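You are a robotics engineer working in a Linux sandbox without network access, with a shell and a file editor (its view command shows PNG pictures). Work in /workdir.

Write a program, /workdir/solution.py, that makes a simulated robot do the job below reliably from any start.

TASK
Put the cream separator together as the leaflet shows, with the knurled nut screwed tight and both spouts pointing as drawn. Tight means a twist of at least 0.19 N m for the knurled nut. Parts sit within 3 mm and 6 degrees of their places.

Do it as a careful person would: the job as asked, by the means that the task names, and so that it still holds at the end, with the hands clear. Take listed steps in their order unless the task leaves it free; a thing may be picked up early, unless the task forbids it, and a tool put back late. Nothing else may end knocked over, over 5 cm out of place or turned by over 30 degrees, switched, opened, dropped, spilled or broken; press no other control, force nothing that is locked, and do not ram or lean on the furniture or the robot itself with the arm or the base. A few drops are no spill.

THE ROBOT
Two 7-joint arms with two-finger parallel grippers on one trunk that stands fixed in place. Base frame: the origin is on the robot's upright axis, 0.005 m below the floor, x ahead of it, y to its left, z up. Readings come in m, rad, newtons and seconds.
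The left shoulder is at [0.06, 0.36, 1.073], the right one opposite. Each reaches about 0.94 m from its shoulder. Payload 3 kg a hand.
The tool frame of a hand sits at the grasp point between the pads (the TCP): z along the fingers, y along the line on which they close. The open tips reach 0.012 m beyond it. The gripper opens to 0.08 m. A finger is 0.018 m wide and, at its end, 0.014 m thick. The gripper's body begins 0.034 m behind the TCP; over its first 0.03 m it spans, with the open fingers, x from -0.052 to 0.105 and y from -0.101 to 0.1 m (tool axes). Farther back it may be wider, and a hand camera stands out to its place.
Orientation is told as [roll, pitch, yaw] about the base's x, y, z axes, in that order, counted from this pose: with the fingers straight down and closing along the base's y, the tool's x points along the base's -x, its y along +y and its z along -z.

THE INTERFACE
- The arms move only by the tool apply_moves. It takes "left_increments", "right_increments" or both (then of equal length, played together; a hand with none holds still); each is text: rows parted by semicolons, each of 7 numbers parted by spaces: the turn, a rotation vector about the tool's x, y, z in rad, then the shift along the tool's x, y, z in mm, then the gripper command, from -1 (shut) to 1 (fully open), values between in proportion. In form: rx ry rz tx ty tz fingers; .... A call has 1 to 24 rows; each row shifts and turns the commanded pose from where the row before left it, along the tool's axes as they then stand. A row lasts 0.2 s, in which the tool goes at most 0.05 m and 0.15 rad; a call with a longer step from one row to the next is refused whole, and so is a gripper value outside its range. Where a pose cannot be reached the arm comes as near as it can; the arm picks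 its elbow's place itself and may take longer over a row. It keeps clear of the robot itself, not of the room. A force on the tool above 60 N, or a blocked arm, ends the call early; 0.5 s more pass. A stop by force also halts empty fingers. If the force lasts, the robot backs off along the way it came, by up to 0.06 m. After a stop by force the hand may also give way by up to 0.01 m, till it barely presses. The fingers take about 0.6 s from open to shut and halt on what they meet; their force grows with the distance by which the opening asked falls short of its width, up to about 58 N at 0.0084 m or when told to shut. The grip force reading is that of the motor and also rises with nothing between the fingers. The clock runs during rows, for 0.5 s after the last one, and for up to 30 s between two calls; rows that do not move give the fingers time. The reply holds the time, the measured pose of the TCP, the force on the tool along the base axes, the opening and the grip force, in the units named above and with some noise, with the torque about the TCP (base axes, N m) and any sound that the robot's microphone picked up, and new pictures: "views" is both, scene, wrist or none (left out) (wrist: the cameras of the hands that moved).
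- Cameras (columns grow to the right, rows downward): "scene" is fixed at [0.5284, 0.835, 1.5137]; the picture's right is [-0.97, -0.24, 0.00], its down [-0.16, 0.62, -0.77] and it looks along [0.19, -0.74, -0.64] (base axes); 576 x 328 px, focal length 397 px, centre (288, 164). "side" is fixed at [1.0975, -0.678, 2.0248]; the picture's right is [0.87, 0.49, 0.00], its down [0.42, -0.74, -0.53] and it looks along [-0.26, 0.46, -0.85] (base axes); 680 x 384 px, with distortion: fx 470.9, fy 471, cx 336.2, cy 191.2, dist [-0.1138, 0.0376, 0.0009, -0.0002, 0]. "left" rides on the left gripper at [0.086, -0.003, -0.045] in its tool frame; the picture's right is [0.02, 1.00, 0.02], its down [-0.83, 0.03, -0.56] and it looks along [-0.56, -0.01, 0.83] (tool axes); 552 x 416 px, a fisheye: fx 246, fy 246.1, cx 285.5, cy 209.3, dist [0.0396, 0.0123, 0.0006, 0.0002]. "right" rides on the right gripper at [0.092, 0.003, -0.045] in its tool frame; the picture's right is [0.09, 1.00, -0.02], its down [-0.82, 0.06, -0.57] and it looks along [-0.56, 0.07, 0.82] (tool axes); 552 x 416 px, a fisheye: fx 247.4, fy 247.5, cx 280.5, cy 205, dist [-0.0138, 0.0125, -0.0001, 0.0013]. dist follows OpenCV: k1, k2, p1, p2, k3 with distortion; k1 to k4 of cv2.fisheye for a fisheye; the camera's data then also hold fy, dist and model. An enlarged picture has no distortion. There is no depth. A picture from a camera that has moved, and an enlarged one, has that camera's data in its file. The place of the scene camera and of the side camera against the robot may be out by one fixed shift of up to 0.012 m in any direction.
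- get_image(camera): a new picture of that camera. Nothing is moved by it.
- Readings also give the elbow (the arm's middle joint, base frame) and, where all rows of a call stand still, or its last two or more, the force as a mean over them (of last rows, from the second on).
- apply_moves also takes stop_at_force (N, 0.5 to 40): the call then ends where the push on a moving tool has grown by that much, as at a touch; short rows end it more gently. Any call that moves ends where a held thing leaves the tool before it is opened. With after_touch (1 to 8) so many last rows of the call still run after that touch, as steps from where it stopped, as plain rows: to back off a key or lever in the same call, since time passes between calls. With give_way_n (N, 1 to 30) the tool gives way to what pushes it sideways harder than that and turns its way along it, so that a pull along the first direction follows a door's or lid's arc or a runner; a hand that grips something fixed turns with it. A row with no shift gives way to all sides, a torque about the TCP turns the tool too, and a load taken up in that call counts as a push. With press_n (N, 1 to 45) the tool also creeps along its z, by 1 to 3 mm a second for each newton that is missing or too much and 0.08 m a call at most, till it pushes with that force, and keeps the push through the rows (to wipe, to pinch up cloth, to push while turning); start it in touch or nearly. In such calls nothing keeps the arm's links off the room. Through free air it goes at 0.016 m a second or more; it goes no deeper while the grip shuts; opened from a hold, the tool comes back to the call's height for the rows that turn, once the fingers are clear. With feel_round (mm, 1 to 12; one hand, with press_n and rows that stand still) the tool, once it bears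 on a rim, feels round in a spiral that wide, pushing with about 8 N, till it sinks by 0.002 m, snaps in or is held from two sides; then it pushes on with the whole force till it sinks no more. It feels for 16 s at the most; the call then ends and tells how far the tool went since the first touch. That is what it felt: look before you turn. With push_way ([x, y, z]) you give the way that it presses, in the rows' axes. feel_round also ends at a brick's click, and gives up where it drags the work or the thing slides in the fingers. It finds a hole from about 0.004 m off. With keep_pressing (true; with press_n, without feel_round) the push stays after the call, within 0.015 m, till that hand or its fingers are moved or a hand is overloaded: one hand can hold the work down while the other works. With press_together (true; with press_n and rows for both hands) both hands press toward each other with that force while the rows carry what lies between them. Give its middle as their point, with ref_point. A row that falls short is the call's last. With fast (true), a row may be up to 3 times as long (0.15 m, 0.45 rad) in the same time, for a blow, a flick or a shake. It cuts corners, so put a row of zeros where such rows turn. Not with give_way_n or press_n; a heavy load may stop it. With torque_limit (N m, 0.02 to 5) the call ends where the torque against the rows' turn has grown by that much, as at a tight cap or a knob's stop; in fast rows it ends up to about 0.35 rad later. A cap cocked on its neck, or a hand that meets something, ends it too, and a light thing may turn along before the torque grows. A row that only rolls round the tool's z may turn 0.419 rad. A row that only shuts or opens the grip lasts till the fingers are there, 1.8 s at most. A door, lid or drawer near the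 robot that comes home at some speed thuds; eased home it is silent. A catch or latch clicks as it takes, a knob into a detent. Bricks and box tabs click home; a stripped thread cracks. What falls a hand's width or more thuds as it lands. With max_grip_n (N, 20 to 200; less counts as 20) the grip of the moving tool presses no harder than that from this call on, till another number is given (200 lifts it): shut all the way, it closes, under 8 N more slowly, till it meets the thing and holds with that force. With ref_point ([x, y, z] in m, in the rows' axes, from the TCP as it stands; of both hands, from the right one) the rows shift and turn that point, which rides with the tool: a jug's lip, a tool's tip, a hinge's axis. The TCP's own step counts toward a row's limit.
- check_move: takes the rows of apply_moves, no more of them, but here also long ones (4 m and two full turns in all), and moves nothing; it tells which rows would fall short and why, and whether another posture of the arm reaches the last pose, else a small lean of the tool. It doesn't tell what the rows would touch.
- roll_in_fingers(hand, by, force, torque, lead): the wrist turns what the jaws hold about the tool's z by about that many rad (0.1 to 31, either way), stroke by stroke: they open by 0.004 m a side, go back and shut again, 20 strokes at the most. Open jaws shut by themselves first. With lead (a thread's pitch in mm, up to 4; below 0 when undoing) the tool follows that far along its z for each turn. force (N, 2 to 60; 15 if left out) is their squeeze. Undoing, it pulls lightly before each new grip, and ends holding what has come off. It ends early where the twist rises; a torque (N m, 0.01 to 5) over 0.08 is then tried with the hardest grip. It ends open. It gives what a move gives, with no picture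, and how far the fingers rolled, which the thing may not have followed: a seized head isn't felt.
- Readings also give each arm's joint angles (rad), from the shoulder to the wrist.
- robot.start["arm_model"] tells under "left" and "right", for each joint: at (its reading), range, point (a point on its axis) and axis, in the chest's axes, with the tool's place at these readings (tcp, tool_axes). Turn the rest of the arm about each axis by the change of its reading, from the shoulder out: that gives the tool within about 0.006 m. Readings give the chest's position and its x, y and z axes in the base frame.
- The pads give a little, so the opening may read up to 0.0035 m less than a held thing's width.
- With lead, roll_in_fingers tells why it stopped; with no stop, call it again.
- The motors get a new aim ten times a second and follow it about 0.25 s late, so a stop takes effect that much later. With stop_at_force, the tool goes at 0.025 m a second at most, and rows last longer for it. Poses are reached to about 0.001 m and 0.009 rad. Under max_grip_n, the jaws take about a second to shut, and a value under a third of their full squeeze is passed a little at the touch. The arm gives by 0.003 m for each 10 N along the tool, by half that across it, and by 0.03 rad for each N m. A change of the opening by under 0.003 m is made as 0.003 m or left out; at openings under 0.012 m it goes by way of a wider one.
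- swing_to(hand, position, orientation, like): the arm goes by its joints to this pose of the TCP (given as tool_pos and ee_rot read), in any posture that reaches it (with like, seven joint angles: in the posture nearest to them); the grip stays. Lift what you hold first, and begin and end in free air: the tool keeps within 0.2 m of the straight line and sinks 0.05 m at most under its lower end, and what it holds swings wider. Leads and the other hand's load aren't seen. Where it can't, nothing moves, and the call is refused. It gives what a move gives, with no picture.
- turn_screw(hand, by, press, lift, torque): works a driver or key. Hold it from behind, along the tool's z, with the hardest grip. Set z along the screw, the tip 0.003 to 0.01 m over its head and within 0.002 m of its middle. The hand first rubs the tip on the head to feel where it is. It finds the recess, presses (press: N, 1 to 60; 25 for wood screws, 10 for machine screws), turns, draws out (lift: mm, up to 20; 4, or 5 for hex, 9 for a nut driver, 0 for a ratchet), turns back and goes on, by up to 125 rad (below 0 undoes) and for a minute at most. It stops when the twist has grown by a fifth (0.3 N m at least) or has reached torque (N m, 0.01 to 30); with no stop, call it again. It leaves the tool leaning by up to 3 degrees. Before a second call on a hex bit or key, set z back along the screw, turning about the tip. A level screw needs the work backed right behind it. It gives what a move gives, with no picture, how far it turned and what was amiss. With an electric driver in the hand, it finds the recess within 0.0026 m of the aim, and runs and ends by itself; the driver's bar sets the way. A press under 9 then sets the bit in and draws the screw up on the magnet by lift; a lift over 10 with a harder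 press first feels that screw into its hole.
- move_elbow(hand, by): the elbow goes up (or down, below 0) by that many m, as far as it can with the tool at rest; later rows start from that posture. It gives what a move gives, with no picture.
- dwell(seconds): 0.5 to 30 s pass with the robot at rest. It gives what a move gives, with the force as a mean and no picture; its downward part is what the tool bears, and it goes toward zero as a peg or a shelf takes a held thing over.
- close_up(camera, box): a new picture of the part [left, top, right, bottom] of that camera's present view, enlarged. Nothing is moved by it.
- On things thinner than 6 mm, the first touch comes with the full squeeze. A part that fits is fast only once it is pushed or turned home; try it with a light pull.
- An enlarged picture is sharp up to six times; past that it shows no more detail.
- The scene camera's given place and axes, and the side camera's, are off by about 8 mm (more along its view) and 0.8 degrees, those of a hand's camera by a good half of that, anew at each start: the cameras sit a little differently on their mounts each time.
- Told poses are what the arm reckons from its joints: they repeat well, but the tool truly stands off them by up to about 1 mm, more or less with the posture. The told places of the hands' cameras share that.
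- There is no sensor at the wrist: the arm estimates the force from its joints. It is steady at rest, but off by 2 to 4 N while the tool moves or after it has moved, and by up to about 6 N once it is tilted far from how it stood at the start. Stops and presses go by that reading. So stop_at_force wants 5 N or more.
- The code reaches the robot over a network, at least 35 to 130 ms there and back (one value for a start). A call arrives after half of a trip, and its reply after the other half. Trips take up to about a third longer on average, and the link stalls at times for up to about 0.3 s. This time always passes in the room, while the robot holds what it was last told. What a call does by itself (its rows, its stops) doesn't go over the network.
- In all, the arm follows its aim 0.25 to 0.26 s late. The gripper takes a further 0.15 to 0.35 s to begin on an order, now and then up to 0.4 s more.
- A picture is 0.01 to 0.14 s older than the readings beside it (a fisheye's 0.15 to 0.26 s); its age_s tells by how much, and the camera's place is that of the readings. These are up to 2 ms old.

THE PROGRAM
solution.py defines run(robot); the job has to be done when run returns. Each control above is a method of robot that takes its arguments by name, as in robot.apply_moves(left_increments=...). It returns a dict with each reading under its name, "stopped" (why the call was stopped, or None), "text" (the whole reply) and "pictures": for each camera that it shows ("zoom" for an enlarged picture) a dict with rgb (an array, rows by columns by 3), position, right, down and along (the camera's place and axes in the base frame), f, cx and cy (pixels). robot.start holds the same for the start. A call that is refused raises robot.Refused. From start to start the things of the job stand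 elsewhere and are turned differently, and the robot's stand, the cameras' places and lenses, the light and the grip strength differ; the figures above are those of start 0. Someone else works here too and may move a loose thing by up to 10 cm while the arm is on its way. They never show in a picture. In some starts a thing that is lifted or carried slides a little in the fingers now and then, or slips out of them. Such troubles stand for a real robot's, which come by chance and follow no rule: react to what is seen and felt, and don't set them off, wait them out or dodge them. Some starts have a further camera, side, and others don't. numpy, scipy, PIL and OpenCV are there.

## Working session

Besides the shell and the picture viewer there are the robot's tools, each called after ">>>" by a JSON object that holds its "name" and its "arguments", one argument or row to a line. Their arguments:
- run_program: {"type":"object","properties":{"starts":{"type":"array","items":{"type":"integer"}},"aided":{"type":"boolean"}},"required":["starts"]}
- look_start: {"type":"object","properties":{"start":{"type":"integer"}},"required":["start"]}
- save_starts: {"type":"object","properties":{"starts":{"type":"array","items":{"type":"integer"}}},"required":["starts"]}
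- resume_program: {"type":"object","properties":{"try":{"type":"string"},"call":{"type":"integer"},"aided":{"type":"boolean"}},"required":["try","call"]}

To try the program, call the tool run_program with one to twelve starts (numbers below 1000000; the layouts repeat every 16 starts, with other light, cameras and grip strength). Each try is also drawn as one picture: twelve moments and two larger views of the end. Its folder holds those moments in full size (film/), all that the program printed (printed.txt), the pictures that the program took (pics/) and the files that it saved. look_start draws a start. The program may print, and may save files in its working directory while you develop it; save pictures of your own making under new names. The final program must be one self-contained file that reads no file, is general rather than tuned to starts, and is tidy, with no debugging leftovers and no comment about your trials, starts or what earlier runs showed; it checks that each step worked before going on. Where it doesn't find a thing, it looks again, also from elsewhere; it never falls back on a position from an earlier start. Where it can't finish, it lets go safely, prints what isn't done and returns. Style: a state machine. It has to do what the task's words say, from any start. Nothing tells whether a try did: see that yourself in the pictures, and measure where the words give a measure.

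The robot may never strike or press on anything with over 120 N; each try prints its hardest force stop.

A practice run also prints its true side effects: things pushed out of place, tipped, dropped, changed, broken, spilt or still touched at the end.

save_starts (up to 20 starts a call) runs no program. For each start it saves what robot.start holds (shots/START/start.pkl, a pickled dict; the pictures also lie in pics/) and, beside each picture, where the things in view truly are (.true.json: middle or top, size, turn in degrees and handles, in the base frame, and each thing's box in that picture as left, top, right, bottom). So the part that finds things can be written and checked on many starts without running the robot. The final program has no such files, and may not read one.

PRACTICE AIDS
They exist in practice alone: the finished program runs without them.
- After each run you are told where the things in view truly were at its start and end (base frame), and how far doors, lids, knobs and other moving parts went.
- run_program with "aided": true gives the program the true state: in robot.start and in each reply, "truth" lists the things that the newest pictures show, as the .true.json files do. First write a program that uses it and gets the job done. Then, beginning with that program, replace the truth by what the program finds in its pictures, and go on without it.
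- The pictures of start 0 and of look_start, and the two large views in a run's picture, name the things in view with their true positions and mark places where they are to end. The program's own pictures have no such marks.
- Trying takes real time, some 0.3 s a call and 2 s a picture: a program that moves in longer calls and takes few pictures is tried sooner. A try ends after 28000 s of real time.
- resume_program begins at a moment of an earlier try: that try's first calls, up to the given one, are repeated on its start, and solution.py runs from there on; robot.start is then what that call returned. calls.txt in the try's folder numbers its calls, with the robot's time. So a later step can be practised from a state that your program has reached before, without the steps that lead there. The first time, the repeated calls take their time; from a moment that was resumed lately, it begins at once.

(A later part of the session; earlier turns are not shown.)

```bash
cd /workdir/dev; cat src/50_job.py
```

```text
# ---------------------------------------------------------------------------------------------
# The job
# ---------------------------------------------------------------------------------------------

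@dataclass(eq=False)
class Step:
    """One picture of the leaflet. Heights are those of the part's foot, in mm over the table."""
    shape: Shape
    onto: Shape                     # the part that centres it
    seat: float
    clear: float                    # above this height it passes over all that is built
    slack: float = 0.0              # so much higher it may stand till the nut has drawn it down


STEPS = [
    Step(BOWL, BASE, 72, 88),
    Step(RING, BOWL, 80.4, 158),
    *(Step(DISC, BOWL, 82 + 4.35 * i, 146, 0.75 * i) for i in range(4)),
    Step(TOP_DISC, BOWL, 99.4, 146, 2.5),
    Step(HOOD, BOWL, 84, 146),
    Step(NUT, BOWL, 134, 146),
    Step(MILK, BASE, 66, 146),
    Step(CREAM, MILK, 112, 146),
    Step(CHAMBER, CREAM, 142, 148),
    Step(FLOAT, CHAMBER, 155, 188),
    Step(TANK, CHAMBER, 182, 188),
    Step(PLUG, TANK, 186, 261),
]
SPINDLE_FLATS, RING_RELEASE, THREAD_START, TUBE_TOP, PLUG_ENTERED = 84, 96.7, 139, 146, 209.5
LEVELS = {DISC: 19, TOP_DISC: 19, RING: 19, NUT: 10, PLUG: 10}      # on the drying board
ALL_LEVELS = np.array([0, 10, 19])
SUPPORTS = {DISC: [(0, 0, 13, 37), *product((-19, 19), (-92, -55, -17, 20), (26,), (10,))],
            TOP_DISC: [(0, 0, 13, 37), (-225, 0, 13, 37)],
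            RING: [(0, 0, 36, 19)]}                                 # columns: x, y, radius, top
ALL_ROUND = np.radians(np.arange(0, 360, 7.5))
USUAL_TABLE = 0.74
SURVEY_SPOTS = [(0.6, 0.15), (0.86, 0.15), (0.86, 0.45), (0.6, 0.45)]       # mirrored on the right
BASE_VIEWS = [(0.34, 0, 0.3, 0), (0.21, 1.3, 0, 0), (0.3, 0.7, -0.3, 0), (0.2, 0.2, -0.15, 0.1),
              (0.18, 0, 0, 0), (0.2, -0.2, -0.15, -0.1), (0.3, -0.7, -0.3, 0), (0.21, -1.3, 0, 0)]
FULL_GRIP = 200
RING_SQUEEZE = 0.0016
PLUG_PUSH = 50                      # newtons, as the plug is a push fit
RING_LEAN = 0.5                     # keeps the hand off the bowl's tube when it lays the ring in
NUT_TORQUE, NUT_PITCH = 0.32, 1.5   # well over the 0.19 N m asked, as the torque reading is coarse
DOUBTFUL = 0.3                      # the match of a bent or half hidden thing
SEEN = 0.35                         # the least match for a thing where it is expected
FOUND = 0.45                        # the least match for a thing anywhere else
SURE = 0.7                          # a match that needs no second look
MOST_SETBACKS = 12                  # in one step


@dataclass(eq=False)
class Grip:
    hand: Hand
    hold: Hold
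    tool: np.ndarray                # the tool's pose when the jaws shut
    held: np.ndarray                # the part's pose in the tool frame
    opening: float                  # the jaws' opening on the way in
    shut: bool = False              # they have been shut on the part and not opened since


class Assembly:
    """The state machine. Each state is a method that returns the next state."""

    def __init__(self, robot):
        self.robot = robot
        self.hands = [Hand(robot, "right"), Hand(robot, "left")]
        self.hand = self.hands[0]
        self.size, self.table = MM, USUAL_TABLE
        self.heading = 0.0          # of the base
        self.rails = None           # heading of the drying board and of the rails under the ring
        self.table_top = None       # the area between the parts, which is known to be table
        self.drawn = {}             # headings on the leaflet, counted from the base's
        self.first_seen = {}        # the first pictures of the table, by hand and spot
        self.todo = list(STEPS)
        self.built, self.loose, self.fixtures = [], [], []
        self.part = self.grip = self.goal = None
        self.setbacks, self.failed_grips = 0, []
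        self.tight = False          # the nut has been felt to be tight

    def run(self):
        state = self.find_base
        while state:
            state = self.advance(state)

    def advance(self, state):
        try:
            return state()
        except (Setback, self.robot.Refused) as trouble:
            print(f"{state.__name__}: {trouble}")
            return None if state == self.finish else self.again(self.recover)

    def again(self, state):
        """Counts a setback, and goes on with the state unless there have been too many."""
        self.setbacks += 1
        return state if self.setbacks <= MOST_SETBACKS else self.finish

    # ----- Helpers -----

    @property
    def step(self):
        return self.todo[0]

    @property
    def holding(self):
        """Whether a part is in the fingers. The ring is too soft to be felt: it is taken to be."""
        grip = self.grip
        return bool(grip and grip.shut and (grip.hand.squeezing or self.part.shape is RING))

    def obstacles(self, *without, floor=0.0):
        rows = [[0.7, 0.0, 2.0, self.table + floor]]
        inside = any(body.shape in (FLOAT, PLUG) and apart(body.pose, self.built[0].pose) < 0.01
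                     for body in without)
        for body in self.loose if inside else self.built + self.loose:
            if body not in without:
                rows += columns(body)
        return np.array(rows + self.fixtures)

    def neighbours(self, body):
        return [other for other in self.built + self.loose
                if other is not self.part and apart(other.pose, body.pose) < 0.2]

    def use(self, hand):
        """Makes this the working hand and gets the other one out of its way."""
        for other in self.hands:
            if other is not hand and apart(other.aim, other.rest) > 0.02:
                self.hand = other
                self.travel(other.rest)
        self.hand = hand

    def nearest_hand(self, place):
        return min(self.hands, key=lambda hand: np.linalg.norm(hand.shoulder - place)
                   - 0.05 * (hand is self.hand))

    def travel(self, goal):
        """Takes the hand to the goal; by way of its rest, if the shoulder has to be unwound."""
        hand = self.hand
        if hand.wound_up and not self.holding:
            hand.move(*self.way_over(hand.rest))
            if hand.pose[2, 3] > self.table + 0.35:
                hand.unwind()
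        if not hand.move(*self.way_over(goal)):
            raise Setback(f"the {hand.side} arm didn't get there ({hand.reply['stopped'] or 'out of reach'})")

    def way_over(self, goal):
        """Poses up to the goal that clear all in between. A part is carried no higher than need be."""
        hand = self.hand
        way, points, floor = hand.way_to(goal), hand.hull(hand.opening), 90 * self.size
        if self.holding and self.grip.hand is hand:
            points = np.vstack([points, apply(self.grip.held, self.part.hull)])
            way[:-1] = [shift(z=min(0.0, hand.aim[2, 3] - tool[2, 3])) @ tool for tool in way[:-1]]
            floor = (60 if self.part.shape is RING else 15) * self.size
        obstacles, heights = self.obstacles(floor=floor), []
        for tool in way:
            beside, above = gaps(np.vstack([apply(tool, points), hand.forearm(tool)]), obstacles)
            heights.append(tool[2, 3] + max(0.0, 0.02 - above[beside < 0.02].min()))
        index = np.arange(len(way))
        heights = (heights - 0.04 * np.maximum(abs(index[:, None] - index) - 1, 0)).max(1)
        return [hand.drawn_in(shift(z=z - tool[2, 3]) @ tool) for tool, z in zip(way, heights)] + [goal]

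    def view_of(self, target, distance, radius, yaw=0.0, pitch=0.0, aside=0.0):
        """Goes to look at a target, from as near to the asked side as the arm reaches."""
        hand = self.hand
        hand.jaw, obstacles = WIDE_OPEN, self.obstacles()
        for more, share in product((0, 0.07, 0.15, 0.25), (1, 0.7, 0.4, 0)):
            for back in np.arange(0, 0.85 - 0.5 * share, 0.05):
                tool = hand.viewpoint(target, distance + more, hand.bearing(target) + yaw * share,
                                      pitch - back, aside)
                if hand.strain(tool) < 0.6 and hand.room(tool, WIDE_OPEN, obstacles) > 0.015:
                    self.travel(tool)
                    return hand.look(target, radius)
        raise OutOfSight(f"the {hand.side} hand can't get a view of the place")

    def tool_at(self, height):
        """The tool's pose with the held part on the separator's axis, its foot at that height."""
        return self.goal @ shift(z=height * self.size) @ inverse(self.grip.held)

    def foot_height(self):
        return ((self.hand.pose @ self.grip.held)[2, 3] - self.goal[2, 3]) / self.size

    # ----- Getting to know the scene -----

    def find_base(self):
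        self.use(self.hands[0])
        for y in (-0.05, -0.25, 0.12):
            spot = np.array([0.72, y + 0.01 * self.setbacks, self.table])
            view = self.view_of(spot, 0.52, 0.27, -0.4, 0.2)
            found = [body for size in np.arange(0.88, 1.13, 0.04) * MM
                     for body in candidates(view, [Body(BASE, standing(spot), size)], 0.3, 1)]
            best = best_of(found, 0.45)
            if best:
                self.built, self.size = [best], best.size
                return self.measure_base
        raise Setback("the separator's base wasn't found")

    def measure_base(self):
        """A hand views the base from several sides, and its own fingers, which calibrates it."""
        self.use(next(hand for hand in self.hands if hand.base is None))
        hand, base = self.hand, self.built[0]
        first = hand is self.hands[0]
        sightings = []
        for distance, yaw, pitch, aside in BASE_VIEWS:
            view = self.view_of(apply(base.drawing, UP * 55), distance, 0.025 + 0.25 * distance,
                                yaw + 0.05 * self.setbacks, pitch, aside)
            sizes = base.size * (1 + steps(0.08 if sightings else 0.12, 0.02))
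            seen = search(view, [Body(BASE, base.pose, size) for size in sizes], 0.025)
            seen = refine([view], seen, UPRIGHT)
            if seen.match > SEEN:
                base = seen if first and not sightings else base
                sightings.append((view, seen))
        views = [view for view, _ in sightings]
        if len(views) < len(BASE_VIEWS) - 2:
            raise Setback("the base wasn't seen well enough")
        hand.mount, base, _ = calibrate(sightings, hand.told_mount, base)
        mount, base, error = calibrate(sightings + self.see_fingers(), hand.told_mount, base)
        hand.mount = mount if error < 2 else hand.told_mount
        if error >= 2:
            raise Setback("the views of the base don't agree")
        hand.base = base
        if not first:
            return self.survey
        for view in views:
            view.eye = view.tool @ hand.mount
        bolts = best_heading(views, Body(BOLTS, base.pose, base.size), np.pi / 2)
        bolts = refine(views, bolts, (0.0005, 0.0005, 0.0005, 0, 0, 0.1))
        self.built, self.size = [base], base.size
        self.heading, self.table = heading_of(bolts.pose), base.pose[2, 3]
        return self.read_leaflet

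    def see_fingers(self):
        hand, sightings = self.hand, []
        for side in (-1, 1):
            view = hand.look(apply(hand.pose, (0, side * 0.05, -0.008)), 0.03)
            view.gripper = []
            seen = search(view, [Body(FINGERS, view.tool, MM)], 0.004, axes=view.eye[:3, :3])
            sightings.append((view, refine([view], seen, UPRIGHT)))
        return [(view, seen) for view, seen in sightings if seen.match > SEEN]

    def read_leaflet(self):
        """Finds the leaflet's view from above and reads the spouts' directions off it."""
        behind = standing(place_of(self.built[0].pose), self.heading)
        for y, yaw, pitch in ((-0.08, -0.3, 0), (0.0, 0.3, 0.2), (-0.2, -0.7, 0.2), (0.15, 0, -0.2)):
            sheet = behind @ shift(0.28, y, 0.04) @ turn(y=-np.pi / 3)
            view = self.view_of(place_of(sheet), 0.42, 0.16, yaw + 0.1 * self.setbacks, pitch)
            plan = best_of([body for size in np.arange(0.24, 0.35, 0.015) * MM
                            for body in candidates(view, [Body(PLAN, sheet, size)], 0.2, 1)], 0.25)
            if plan is None:
                continue
            view = self.view_of(plan.middle, 0.3, 0.05, yaw, pitch)
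            sizes = plan.size * (1 + steps(0.08, 0.02))
            plan = search(view, [Body(PLAN, plan.pose, size) for size in sizes], 0.012)
            plan = refine([view], plan, (0.01, 0.01, 0.01, 0.02, 0.05, 0.15), (), (5, 4, 2.5, 2))
            drawn = {shape: drawn_direction(view, plan, shape.colour) for shape in (MILK, CREAM)}
            if plan.match > SEEN and None not in drawn.values():
                self.drawn = {**drawn, PLUG: np.pi / 2}
                face = apply(plan.pose, grid(np.arange(0, 0.3, 0.05), np.arange(-0.04, 0.42, 0.04)))
                self.fixtures += [[x + 0.025, y, 0.04, z] for x, y, z in face]
                return self.measure_base
        raise Setback("the spouts' directions couldn't be read off the leaflet")

    def overview(self, hand, x, y):
        """A picture of the table round a spot, always from the same place."""
        self.use(hand)
        spot = np.array([x, y, self.table + 0.03])
        return self.view_of(spot, 0.48, 0.21, -hand.bearing(spot), 1.04 - 1.15 * x)

    def survey(self):
        """Looks the table over and notes where each loose part stands."""
        wanted, found = [step.shape for step in self.todo], []
        for hand in sorted(self.hands, key=lambda hand: hand is not self.hand):
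            for x, y in np.multiply(SURVEY_SPOTS, (1, hand.outward)) - (0, 0.02):
                view = self.overview(hand, x, y)
                self.first_seen.setdefault((hand, x, y), deepcopy(view))
                for shape in dict.fromkeys(wanted):
                    guess = Body(shape, shift(x, y, self.table + LEVELS.get(shape, 0) * self.size), self.size)
                    found += candidates(view, upright(guess), 0.22, 8 if shape in LEVELS else 2, self.built)
        self.loose = []
        for body in sorted(found, key=lambda body: -body.match):
            if body.shape in wanted and body.match > SEEN and stands_free(body, self.loose):
                with suppress(OutOfSight):
                    seen = body if body.match > SURE else self.confirm([body])
                    if seen.match > FOUND:
                        wanted.remove(seen.shape)
                        self.loose.append(seen)
        return self.map_board if self.rails is None else self.choose

    def map_board(self):
        """Tells from the parts on the drying board where it is, with its pegs and rails."""
        discs = [place_of(body.pose) for body in self.loose if body.shape is DISC]
        if len(discs) < 2:
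            raise Setback("the drying board wasn't found")
        self.rails = np.median([np.arctan2(b[1] - a[1], b[0] - a[0])
                                for a, b in product(discs, discs) if b[1] > a[1]])
< truncated lines 294-564 >
...part, giver, given = self.part, self.hand, self.grip
        taker = next(hand for hand in self.hands if hand is not giver)
        lean = tilt_of(FINGERS_DOWN @ given.held) / 2
        tool = turn(x=-giver.outward * lean) @ tool_pose((0, 0, 0), -giver.outward * np.pi / 2)
        meeting = np.array([0.56, 0.0, max(body.top for body in self.built) + 0.16])
        self.travel(shift(*meeting - part.at(tool @ given.held).middle) @ tool)
        self.see_in_hand()
        fingers = KDTree(apply(giver.pose, giver.hull(given.opening, 0.004)))

        def trouble(option):
            cost, grip = option
            gap = fingers.query(apply(grip.tool, taker.hull(grip.opening)))[0].min()
            return cost + taker.strain(grip.tool) + 0.3 * abs(taker.twist(grip.tool)) + 0.02 / min(gap, 0.02)

        grip = min(self.grips(taker, part, part.shape.hold, ALL_ROUND[::2]), key=trouble)[1]
        self.hand, taker.jaw = taker, grip.opening
        self.travel(shift(*0.05 * part.pose[:3, 2]) @ grip.tool)
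        before = taker.aim
        try:
            seen = hunt(taker.look(part.middle, part.extent + 0.015), part, NEAR_ITS_SEAT, shift(*part.middle))
            grip.tool = (seen if seen.match > 0.4 else part).pose @ inverse(grip.held)
            taker.feel_to(grip.tool, 12)
            self.shut(grip)
        except Setback:
            taker.set_jaw(grip.opening)
            taker.move(before)
            self.use(giver)
            raise
        self.grip = grip
        giver.set_jaw(given.opening)
        giver.move(giver.aim @ shift(z=-0.06), pace=0.02)
        self.use(taker)
        return self.carry

    # ----- Putting it on -----

    def carry(self):
        if self.grip.hold.angle:
            return self.hand_over
        cost, heading = self.plan_seating(self.grip)
        if self.part.shape is not self.step.shape or cost == np.inf:
            return self.set_down
        self.goal = standing(place_of(self.hand.base.pose), heading)
        above = [self.tool_at(self.step.clear + extra) for extra in (25, 50, 75)]
        reached = [tool for tool in above[1:] if self.hand.strain(tool) < 0.5]
        self.travel(reached[-1] if reached and self.part.shape is TANK else above[0])
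        return self.lay_ring if self.part.shape is RING else self.line_up

    def line_up(self):
        """Measures how the part sits in the fingers, and where the part is that it goes onto."""
        hand, by_wall = self.hand, self.grip.hold.radius > 0
        view = self.see_in_hand()
        onto = next(body for body in self.built if body.shape is self.step.onto)
        others = [self.part] + [body for body in self.built if body is not onto]
        if not by_wall:
            view = hand.look(onto.middle, min(0.8 * onto.extent + 0.012, 0.075))
        seen = refine([view], search(view, [onto], 0.002, others), ON_ITS_LEVEL, others)
        if seen.match > (0.5 if by_wall else DOUBTFUL) and apart(seen.pose, self.goal) < 0.004:
            self.goal[:2, 3] = seen.pose[:2, 3]
        return self.set_down if hand.strain(self.tool_at(self.step.seat)) == np.inf else self.lower

    def lowest_foot(self):
        """How far down the held part goes before the gripper's body meets the bowl's tube."""
        points = apply(inverse(self.grip.held), self.hand.hull(self.hand.opening))
        over_tube = points[np.hypot(points[:, 0], points[:, 1]) < 0.017, 2]
        return TUBE_TOP + (0.003 - over_tube.min(initial=0.06)) / self.size

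    def lower(self):
        """Feels the part down onto its seat."""
        shape, hand, step = self.part.shape, self.hand, self.step
        end = {DISC: max(self.lowest_foot(), step.seat + 7), NUT: THREAD_START,
               PLUG: PLUG_ENTERED}.get(shape, step.seat)
        hand.settle(self.tool_at(step.clear + 3), place_of(self.grip.held))
        for force in (6, 12, 12):
            depth = self.foot_height() - end + 2.5 * (shape not in (DISC, PLUG))
            hand.feel_to(shift(z=-depth * self.size) @ hand.aim, force)
            if not self.holding:
                break
            if self.foot_height() < end + (6 if shape in (TOP_DISC, FLOAT) and force > 6 else 2.5):
                return self.press_home if shape is PLUG else self.let_go
            if shape is BOWL:
                return self.find_flats
            if force > 6 and shape is not FLOAT:
                hand.feel_round()
        raise Setback(f"the {shape.name} didn't go down onto its seat")

    def find_flats(self):
        """The spindle is a hexagon: turns the bowl bit by bit till it slides on."""
        hand = self.hand
        way = -1 if hand.twist(hand.aim) > hand.twist_range.mean() else 1
        for _ in range(7):
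            hand.feel_to(self.tool_at(self.step.seat), 14, 0.002)
            if self.foot_height() < SPINDLE_FLATS - 3:
                return self.let_go
            if not self.holding:
                break
            hand.move(self.tool_at(self.step.clear))
            self.goal = self.goal @ turn(z=way * np.pi / 18)
            hand.settle(self.tool_at(self.step.clear), place_of(self.grip.held))
        raise Setback("the bowl bottom didn't go onto the spindle")

    def turn_plug(self):
        """Turns the plug where it sits: pulled at, it would lift the tank with it."""
        plug = self.hand.aim @ self.grip.held
        by = wrapped(self.heading + self.drawn[PLUG] - heading_of(plug), PLUG.period)
        self.hand.move(nudged(self.hand.aim, np.r_[np.zeros(5), by], place_of(plug)))
        return self.press_home

    def press_home(self):
        """Pushes the plug in, then centres the stack by it, as each joint under it has some play."""
        hand = self.hand
        hand.move(shift(z=-0.016) @ hand.aim, pace=0.004)   # in one go: a halt at the mouth rattles the stack
        hand.push_down(PLUG_PUSH, (self.foot_height() - self.step.seat + 7) * self.size)
        if self.foot_height() > PLUG_ENTERED:
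            raise Setback("the tap plug didn't go into its socket")
        self.goal[:2, 3] = hand.base.pose[:2, 3]
        hand.coax(place_of(self.grip.held), place_of(self.goal))
        return self.let_go

    def lay_ring(self):
        """The hand can't follow the ring into the bowl, so it lets go just over the bowl's rim."""
        hand, end = self.hand, self.tool_at(RING_RELEASE)
        outward = unit(end[:3, 2] * (-1, -1, 0))
        hand.settle(shift(*0.002 * outward) @ self.tool_at(self.step.clear), (0, 0, TIP), MM, outward)
        if not (hand.feel_to(end) or hand.feel_to(end, pace=0.002)):
            raise Setback("the hand met something on its way down with the rubber ring")
        hand.settle(end, (0, 0, TIP), side=outward)
        self.release(RING.hold.width * self.size + 0.002)
        hand.move(hand.aim @ shift(z=-0.065), pace=0.02)
        return self.check

    def let_go(self):
        hold = self.grip.hold
        self.release(hold.width * self.size + (0.004 if hold.radius else 0.012))
        self.hand.rise(0.05)
        return self.screw if self.part.shape is NUT else self.check

    def screw(self):
        """Takes the nut from straight above and turns it till the twist tells that it is tight."""
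        height = (THREAD_START + NUT.hold.z) * self.size + TIP
        places = {hand: place_of(hand.base.pose) + UP * height for hand in self.hands}
        places[self.hand] = place_of(self.goal) + UP * height
        tools = {hand: tool_pose(place, hand.bearing(place) + hand.twist_range.mean())
                 for hand, place in places.items()}
        self.use(min(self.hands, key=lambda hand: hand.strain(tools[hand]) + (hand is not self.hand)))
        hand, tool = self.hand, tools[self.hand]
        hand.jaw = NUT.hold.width * self.size + 0.012
        self.travel(shift(z=0.035) @ tool)
        hand.feel_to(tool, pace=0.005)
        hand.settle(tool)
        for _ in range(3):
            hand.read(self.robot.roll_in_fingers(hand=hand.side, by=18, force=25,
                                                 torque=NUT_TORQUE, lead=NUT_PITCH))
            self.tight = "torque asked" in (hand.reply["stopped"] or "")
            if self.tight:
                break
        hand.aim = hand.pose
        hand.rise(0.04)
        if not self.tight:
            raise Setback("the knurled nut didn't come tight")
        return self.check

    # ----- Checking and putting right -----

    def inspect(self, seated):
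        """Looks at a part that should be on its seat, if need be from several sides.

        Gives the part as it really sits, or None where it isn't seen there.
        """
        frame, views, seen = shift(*seated.middle), [], None
        first = np.clip(self.hand.twist(self.hand.aim), -1.5, 1.5)
        for yaw in (first, first - np.copysign(1.4, first), first - np.copysign(0.7, first)):
            views.append(self.view_of(seated.middle, 0.16 + 1.2 * seated.extent,
                                      seated.extent + 0.012, yaw))
            guess = best_heading(views, seated, 0.3) if seated.shape.period > np.pi else seated
            fits = [hunt(views[-1], guess, NEAR_ITS_SEAT, frame, self.built)]
            if len(views) > 1:
                fits = [refine(views, body, NEAR_ITS_SEAT, self.built, (6, 4, 2.5, 2), frame)
                        for body in fits + [guess, seen or guess]]
            seen = best_of([body for body in fits if body.middle[2] > seated.middle[2] - 0.006
                            and has_its_colour(views[-1], body)], 0.25)
            seen = seen and on_level(views[-1], seen, max(seen.pose[2, 3], seated.pose[2, 3]))
            if seen and self.sits_right(seen, seated, 0.0018):
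                break
        return seen

    def sits_right(self, seen, seated, within=0.0026):
        shape = seen.shape
        twist = heading_of(seen.pose) - self.heading - self.drawn.get(shape, 0.0)
        offset = seen.middle - seated.middle
        offset[2] -= np.clip(offset[2], 0, self.step.slack * self.size)
        return (seen.match > SEEN and np.linalg.norm(offset) < within
                and tilt_of(seen.pose) < 0.06 + 0.005 * self.setbacks
                and (not shape.period or abs(wrapped(twist, shape.period)) < 0.075))

    def check(self):
        part = self.part
        part.pose = self.goal @ shift(z=self.step.seat * self.size)
        seen = self.inspect(part)
        if seen and self.sits_right(seen, part) and (self.tight or part.shape is not NUT):
            self.built.append(part)
            self.todo.pop(0)
            self.part, self.setbacks, self.failed_grips = None, 0, []
            return self.choose
        if seen is None:
            raise Setback(f"the {part.shape.name} isn't seen on its seat")
        part.pose = seen.pose
        if part.shape is RING:
            return self.again(self.tuck_ring)
        if part.shape is NUT and part.pose[2, 3] < self.goal[2, 3] + (THREAD_START + 2) * self.size:
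            return self.again(self.screw)
        self.loose.append(part)
        return self.again(self.choose)

    def tuck_ring(self):
        """With the side of the shut fingers, pushes in the ring where it lies on the bowl's rim."""
        rim = apply(self.part.drawing, circle(RING.radius, 0)[:, :3]) - place_of(self.goal)
        spot = rim[(np.hypot(rim[:, 0], rim[:, 1]) + rim[:, 2]).argmax()]
        frame = standing(place_of(self.goal), np.arctan2(spot[1], spot[0]))
        tools = [[frame @ turn(z=off) @ shift(radius + 0.009, 0, 90 * self.size + 0.001 + TIP) @ FINGERS_DOWN
                  for radius in (np.hypot(*spot[:2]) + 0.005, 28.5 * self.size)] for off in (0, 0.4, -0.4)]
        hand, (start, end) = min(product(self.hands, tools), key=lambda way: way[0].strain(way[1][0]) > 0.8)
        self.use(hand)
        hand.jaw = 0.0
        self.travel(shift(z=0.08) @ start)
        hand.feel_to(start, pace=0.005)
        hand.settle(start)
        hand.feel_to(end, pace=0.001)
        hand.move(start, shift(z=0.08) @ start, pace=0.015)
        return self.check

    def set_down(self):
        """Stands the held part on a free spot of the table, in reach of both arms if there is one."""
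        part, grip, hand = self.part, self.grip, self.hand
        finished = [*self.built[0].pose[:2, 3], 0.13, self.table + 0.27]
        obstacles = np.vstack([self.obstacles()[1:], finished])
        spots = grid(np.arange(0.5, 0.9, 0.02), steps(0.5, 0.02), (self.table,))
        spots = spots[self.table_top.find_simplex(spots[:, :2]) >= 0]
        room = gaps(spots, obstacles)[0].min(1) - part.radius
        distance = np.max([np.linalg.norm(spots - hand.shoulder, axis=1) for hand in self.hands], 0)
        ranking = np.argsort(distance - 3 * np.minimum(room, 0.06))
        points = np.vstack([hand.hull(grip.opening), apply(grip.held, part.hull)])
        now = heading_of(hand.pose @ grip.held)
        for spot, off in product(spots[ranking[room[ranking] > 0.015]], sorted(steps(3, 0.5), key=abs)):
            tool = standing(spot, now + off) @ inverse(grip.held)
            if hand.strain(tool) < 0.5 and clearance(apply(tool, points), obstacles) > 0.01:
                self.travel(shift(z=0.025) @ tool)
                hand.feel_to(shift(z=-0.003) @ tool)
                self.release(grip.opening)
                hand.rise(0.05)
                part.pose = standing(spot, now + off)
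                self.loose.append(part)
                return self.again(self.choose)
        raise Setback(f"there is no free spot for the {part.shape.name}")

    def recover(self):
        """After a setback: gets the hand clear and decides where to take the job up again."""
        hand = self.hand
        if self.grip and self.grip.shut and not self.holding:
            self.part.pose, self.grip.shut = self.grip.hand.pose @ self.grip.held, False
        if self.grip and not self.holding:
            hand.set_jaw(max(hand.jaw, self.grip.opening))
        hand.rise(np.clip(self.table + 0.33 - hand.pose[2, 3], 0.0, 0.08))
        if self.holding:
            return self.carry if self.setbacks % 3 or self.grip.hold.angle else self.set_down
        if self.hands[0].base is None:
            return self.find_base
        if not self.drawn:
            return self.read_leaflet
        if self.hands[1].base is None:
            return self.measure_base
        due = self.part and self.part.shape is self.step.shape
        return self.look_for if due and self.setbacks % 3 else self.survey

    def finish(self):
        for step in self.todo:
            print(f"Not done: the {step.shape.name} isn't in its place.")
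        if self.holding and not self.grip.hold.angle:
            with suppress(Setback):
                self.set_down()
        if self.holding:
            self.hand.feel_to(shift(z=self.table - self.hand.aim[2, 3]) @ self.hand.aim)
            self.release(self.grip.opening)
        self.use(self.hand)
        self.travel(self.hand.rest)


def run(robot):
    Assembly(robot).run()
```

```bash
cd /workdir/dev; sed -n 292,566p src/50_job.py
```

```text
        self.rails = np.median([np.arctan2(b[1] - a[1], b[0] - a[0])
                                for a, b in product(discs, discs) if b[1] > a[1]])
        self.table_top = Delaunay([body.middle[:2] for body in self.built + self.loose])
        for body in self.loose:
            for x, y, radius, top in SUPPORTS.get(body.shape, ()):
                place = apply(standing(body.middle, self.rails), np.array([x, y, 0]) * self.size)
                self.fixtures.append([*place[:2], radius * self.size, self.table + top * self.size])
        return self.choose

    def confirm(self, guesses):
        """Looks at a doubtful find from two sides. Gives it as it lies; a match of 0 rules it out."""
        body = guesses[0]
        self.use(self.nearest_hand(body.middle))
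        views = [self.view_of(body.middle, 0.2 + body.extent, body.extent + 0.03, yaw + 0.1 * self.setbacks)
                 for yaw in (0.6, -1.0)]
        others = self.neighbours(body)
        seen = locate(views, guesses, others)
        if tilt_of(seen.pose) < 0.1:
            stands = refine(views, seen.straightened(), UPRIGHT, others)
            seen = stands if stands.match > seen.match - 0.05 else seen
        rests = -0.006 < seen.bottom - self.table < 0.1 and stands_free(seen, others)
        return seen if rests and has_its_colour(views[0], seen) else seen.at(seen.pose)

    def look_for(self):
        """Looks for the part that is due: round its last place first, then all over the table."""
        shape, last = self.step.shape, self.built[0]
        if self.part and self.part.shape is shape:
            last = self.part
            self.loose = [body for body in self.loose if body is not last]
            if apart(last.pose, self.built[0].pose) < 0.1 and self.seen_on_seat():
                return self.check
        finds = []
        for guesses in self.leads(Body(shape, shift(*last.middle[:2], self.table), self.size)):
            with suppress(OutOfSight):
                finds.append(self.confirm(guesses))
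            if best_of(finds, FOUND):
                break
        seen = best_of(finds, DOUBTFUL if shape is RING or self.setbacks > 2 else FOUND)
        if seen is None:
            raise Setback(f"the {shape.name} wasn't found")
        self.part = seen
        self.loose.append(seen)
        return self.choose

    def leads(self, lost):
        """Guesses at a lost part, place by place: standing nearby, fallen over, standing anywhere."""
        yield from self.standing_round(lost)
        spots = sorted(self.first_seen, key=lambda spot: apart(shift(*spot[1:]), lost.pose))
        tried = []
        for hand, x, y in spots:
            places = new_things(self.overview(hand, x, y), self.first_seen[hand, x, y],
                                lost.centred((x, y, self.table + 0.02)), self.built + self.loose)
            for place in sorted(places, key=lambda place: np.linalg.norm(place - lost.middle)):
                if all(np.linalg.norm(place - other) > 0.015 for other in tried):
                    tried.append(place)
                    yield tumbled(lost.centred(place))
        for _, x, y in spots:
            yield from self.standing_round(lost.at(shift(x, y, self.table)))

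    def standing_round(self, body):
        self.use(self.nearest_hand(body.middle))
        view = self.view_of(body.middle, 0.42, 0.19, 0.5 * np.sin(2 * self.setbacks - 2), 0.25)
        guesses = [guess for level in ALL_LEVELS * self.size
                   for guess in upright(body.at(shift(z=level) @ body.pose))]
        found = candidates(view, guesses, 0.2, 12, self.built + self.loose)
        return [[find] for find in sorted(found, key=lambda find: -find.match)[:2] if find.match > 0.55]

    def seen_on_seat(self):
        self.goal = standing(place_of(self.hand.base.pose), heading_of(self.part.pose))
        seated = self.part.at(self.goal @ shift(z=self.step.seat * self.size))
        seen = self.inspect(seated)
        return seen and seen.match > FOUND

    # ----- Taking a part -----

    def grips(self, hand, part, hold, yaws):
        """Ways to take a part by a hold, each with a cost. The yaws turn about the part's axis."""
        shape = part.shape
        opening = min(WIDE_OPEN, hold.width * part.size + (0.012 if shape is RING else 0.016))
        fingers = shift(z=TIP) @ FINGERS_DOWN
        if tilt_of(part.pose) < 0.2 and not hold.radius:    # the jaws will set it straight
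            part = part.straightened()

        def grip(taken, carried):
            return Grip(hand, hold, part.pose @ taken, inverse(carried), opening)

        for yaw in (0, np.pi) if shape is PLUG and not hold.angle else yaws:
            centre = standing(UP * hold.z * part.size, yaw) @ turn(y=-hold.angle)
            if not hold.radius:
                for lean in steps(shape.lean, 0.075):
                    height = TIP * np.cos(lean) + 0.008 * abs(np.sin(lean)) - 0.006 * np.sin(hold.angle)
                    tool = centre @ shift(z=height) @ turn(y=lean) @ FINGERS_DOWN
                    yield 3 * abs(lean), grip(tool, tool)
                continue
            for side in (-1, 1):
                wall = centre @ shift(y=side * hold.radius * part.size)
                if shape is RING:
                    over_rails = abs(np.cos(heading_of(part.pose) + yaw - self.rails)) > 0.05
                    yield 1.5 * over_rails, grip(wall @ fingers, wall @ turn(x=-side * RING_LEAN) @ fingers)
                elif not shape.period or abs(wrapped(yaw + side * np.pi / 2)) > 0.55:
                    for lean in np.arange(0, 0.31, 0.05):
                        yield 12 * lean, grip(wall @ turn(x=-side * lean) @ fingers, wall @ fingers)

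    def plan_seating(self, grip):
        """What it costs to put the gripped part on, and the heading at which that is best done."""
        hand, step = grip.hand, self.step
        drawn = self.heading + self.drawn.get(step.shape, 0.0)
        options = []
        for off in np.radians(np.arange(-180, 180, 15)):
            axis = standing(place_of(hand.base.pose), drawn + off)
            tools = [axis @ shift(z=height * self.size) @ inverse(grip.held)
                     for height in (step.seat - 3, step.clear + 30)]
            cost = max(hand.strain(tool) for tool in tools)
            cost += 0.1 * abs(hand.twist(tools[0]) - hand.twist(grip.tool))
            if step.shape.period and abs(wrapped(off, step.shape.period)) > 0.01:
                cost += 3 + abs(wrapped(off, step.shape.period))
            options.append((cost, drawn + off))
        return min(options)

    def plan_grip(self, part, obstacles):
        """The best grip that has room, or None. One that can't reach the seat comes last."""
        obstacles = obstacles[gaps(part.middle[None], obstacles)[0][0] < 0.35]
        tilt = tilt_of(part.pose)
        yaws = ALL_ROUND + self.rails - heading_of(part.pose)
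        if tilt > 0.2:                                      # the jaws are to close along a level line
            yaws = np.arctan2(part.pose[2, 1], part.pose[2, 0]) + ALL_ROUND[abs(np.sin(ALL_ROUND)) < 0.2 / tilt]
        options = [(cost + max(hand.strain(grip.tool), hand.strain(shift(z=0.12) @ grip.tool))
                    + 0.2 * (hand is not self.hand) + 3 * (hold.angle > 0), grip)
                   for hand, hold in product(self.hands, part.shape.holds) if abs(hold.angle - tilt) < 1.2
                   for cost, grip in self.grips(hand, part, hold, yaws) if grip.tool[2, 2] < -0.7]
        best, least = None, np.inf
        for cost, grip in sorted(options, key=lambda option: option[0]):
            if cost >= least:
                break
            room = grip.hand.room(grip.tool, grip.opening, obstacles)
            if room < 0.003 - 0.001 * min(self.setbacks, 6):
                continue
            cost += 0.02 / min(room, 0.012) - 0.02 / 0.012
            cost += 2 * sum(np.linalg.norm(turn_of(inverse(tool) @ grip.tool)) < 0.5
                            for tool in self.failed_grips)
            if cost < least and grip.hold is self.step.shape.hold:
                cost += min(self.plan_seating(grip)[0], 8)
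            if cost < least:
                best, least = grip, cost
        return best

    def choose(self):
        """Picks the next part and its grip, or a part that has to be moved aside first."""
        if not self.todo:
            return self.finish
        parts = [body for body in self.loose if body.shape is self.step.shape]
        if not parts:
            return self.look_for
        parts.sort(key=lambda body: apart(body.pose, self.built[0].pose))
        for part in chain(self.hemmed_in(), parts, self.in_the_way(parts[0])):
            self.part, self.grip = part, self.plan_grip(part, self.obstacles(part))
            if self.grip:
                return self.approach
        self.part = parts[0]
        return self.draw_near

    def others_near(self, body):
        return [other for other in self.loose
                if other.shape is not self.step.shape and apart(other.pose, body.pose) < 0.2]

    def in_the_way(self, part):
        """Neighbours without which there would be room to take the part."""
        return (body for body in self.others_near(part) if self.plan_grip(part, self.obstacles(part, body)))

    def hemmed_in(self):
        """Loose parts that the next wide part on the separator would leave no room to take."""
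        shape, base = self.step.shape, self.built[0]
        seat = standing(apply(base.drawing, UP * self.step.seat), self.heading + self.drawn.get(shape, 0.0))
        obstacles = np.vstack([self.obstacles(*self.loose), columns(Body(shape, seat, self.size))])
        return (body for body in self.others_near(base)
                if shape.radius > BOWL.radius and not self.plan_grip(body, obstacles + (0, 0, 0.003, 0)))

    def pulls(self, part):
        """Ways to pull a part toward a shoulder, as the hand, its first pose and the shift."""
        radius, top = np.multiply(part.shape.rim, part.size)
        for length, off, hand in product((0.07, 0.04, 0.02), sorted(steps(0.9, 0.15), key=abs), self.hands):
            frame = standing(place_of(part.pose), hand.bearing(part.middle) + off)
            edge = frame @ shift(0.007 - radius, 0, top - 0.005) @ turn(y=-0.75)
            yield hand, edge @ tool_pose((0.009, 0, TIP), np.pi), shift(*-length * frame[:3, 0])

    def draw_near(self):
        """Hooks the shut fingertips behind the rim of a part that can't be gripped, and pulls."""
        part, obstacles = self.part, self.obstacles(self.part)[1:]
        for hand, tool, pull in self.pulls(part) if part.shape.rim and tilt_of(part.pose) < 0.1 else ():
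            room = min(hand.room(tool, 0.0, obstacles), hand.room(pull @ tool, 0.0, obstacles),
                       clearance(apply(pull @ part.pose, part.hull), obstacles))
            if hand.strain(tool) < np.inf and room > 0.004:
                self.use(hand)
                hand.jaw = 0.0
                self.travel(shift(z=0.02) @ tool)
                hand.settle(shift(z=0.008) @ tool, within=MM)
                if not hand.feel_to(tool, pace=0.002):
                    hand.rise(0.002)
                hand.feel_to(pull @ hand.aim, 15)
                hand.rise(0.03)
                part.pose = pull @ part.pose
                return self.again(self.look_for)
        raise Setback(f"the {part.shape.name} can't be reached")

    def approach(self):
        """Goes over the part and measures its place from two heights."""
        part, grip, hand = self.part, self.grip, self.grip.hand
        self.use(hand)
        hand.jaw = grip.opening
        levels = hand.base.pose[2, 3] + ALL_LEVELS * self.size
        others = self.neighbours(part)
        seen, views = part, []
        for go, height, span in ((self.travel, 0.08, 0.02), (hand.move, 0.02, 0.006)):
            go(shift(z=part.top + TIP + height - grip.tool[2, 3]) @ grip.tool)
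            views.append(hand.look(seen.middle, 0.8 * part.extent + span + 0.005))
            seen = search(views[-1], spun(seen, steps(0.1 * bool(part.shape.period), 0.05)), span, others)
            seen = refine(views[-1:], seen, UPRIGHT, others)
            if seen.match < np.clip(0.5 * part.match, 0.2, SEEN):
                raise Setback(f"the {part.shape.name} is no longer where it was")
        seen = refine(views, seen, UPRIGHT, others)
        level = levels[abs(levels - seen.pose[2, 3]).argmin()]
        if abs(level - seen.pose[2, 3]) < 0.003 and tilt_of(seen.pose) < 0.01:
            seen = refine(views, on_level(views[-1], seen, level), ON_ITS_LEVEL, others, (2.5, 2))
        grip.tool = seen.pose @ inverse(part.pose) @ grip.tool
        strayed = np.linalg.norm(seen.middle - part.middle) > 0.006
        part.pose = seen.pose
        return self.choose if strayed else self.take

    def take(self):
        part, grip, hand = self.part, self.grip, self.hand
        self.failed_grips.append(grip.tool)
        hand.settle(shift(z=part.top + TIP + 0.004 - grip.tool[2, 3]) @ grip.tool, within=0.6 * MM)
        if not (hand.feel_to(grip.tool, 8, 0.005) or hand.feel_to(grip.tool, 8, 0.002)):
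            short = hand.pose[2, 3] - grip.tool[2, 3]       # the tips stop on what a low part lies on
            if short > 0.0015 + max(0, -grip.hold.z * part.size) + 0.002 * (tilt_of(part.pose) > 0.01):
                raise Setback(f"the hand met something on its way to the {part.shape.name}")
            grip.held = grip.held @ inverse(part.pose) @ shift(z=-short) @ part.pose
        self.shut(grip)
        self.loose.remove(part)
        if part.shape is PLUG and apart(part.pose, hand.base.pose) < 0.005:
            return self.turn_plug
        if not hand.rise(0.03):
            raise Setback(f"the {part.shape.name} didn't come up with the hand")
        return self.carry

    def shut(self, grip):
        hand, shape = grip.hand, self.part.shape
        if shape is RING:
            hand.set_jaw(RING_SQUEEZE, max_grip_n=FULL_GRIP)
        else:
            hand.set_jaw(0, max_grip_n=FULL_GRIP if grip.hold.radius or shape is PLUG else 40)
            if not (hand.squeezing and -0.005 < hand.opening - grip.hold.width * self.size < 0.003):
                raise Setback(f"the {shape.name} isn't between the fingers")
        grip.shut = True

    def release(self, opening):
        self.grip.shut = False
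        self.hand.set_jaw(opening, max_grip_n=FULL_GRIP)

    def see_in_hand(self):
        """Measures how the part sits in the fingers. Gives the picture that shows it."""
        part, grip, hand = self.part, self.grip, self.hand
        part.pose = hand.pose @ grip.held
        view = hand.look() if grip.hold.radius else hand.look(part.middle, part.extent + 0.012)
        seen = hunt(view, part, HELD_BY_WALL if grip.hold.radius else HELD_ACROSS, view.tool)
        if seen.match < DOUBTFUL or not self.holding:
            raise Setback(f"the {part.shape.name} isn't seen in the hand")
        part.pose, grip.held = seen.pose, inverse(view.tool) @ seen.pose
        return view

    def hand_over(self):
        """Holds a part that had fallen over out to the other hand, which takes it by its top."""
        part, giver, given = self.part, self.hand, self.grip
        taker = next(hand for hand in self.hands if hand is not giver)
        lean = tilt_of(FINGERS_DOWN @ given.held) / 2
```

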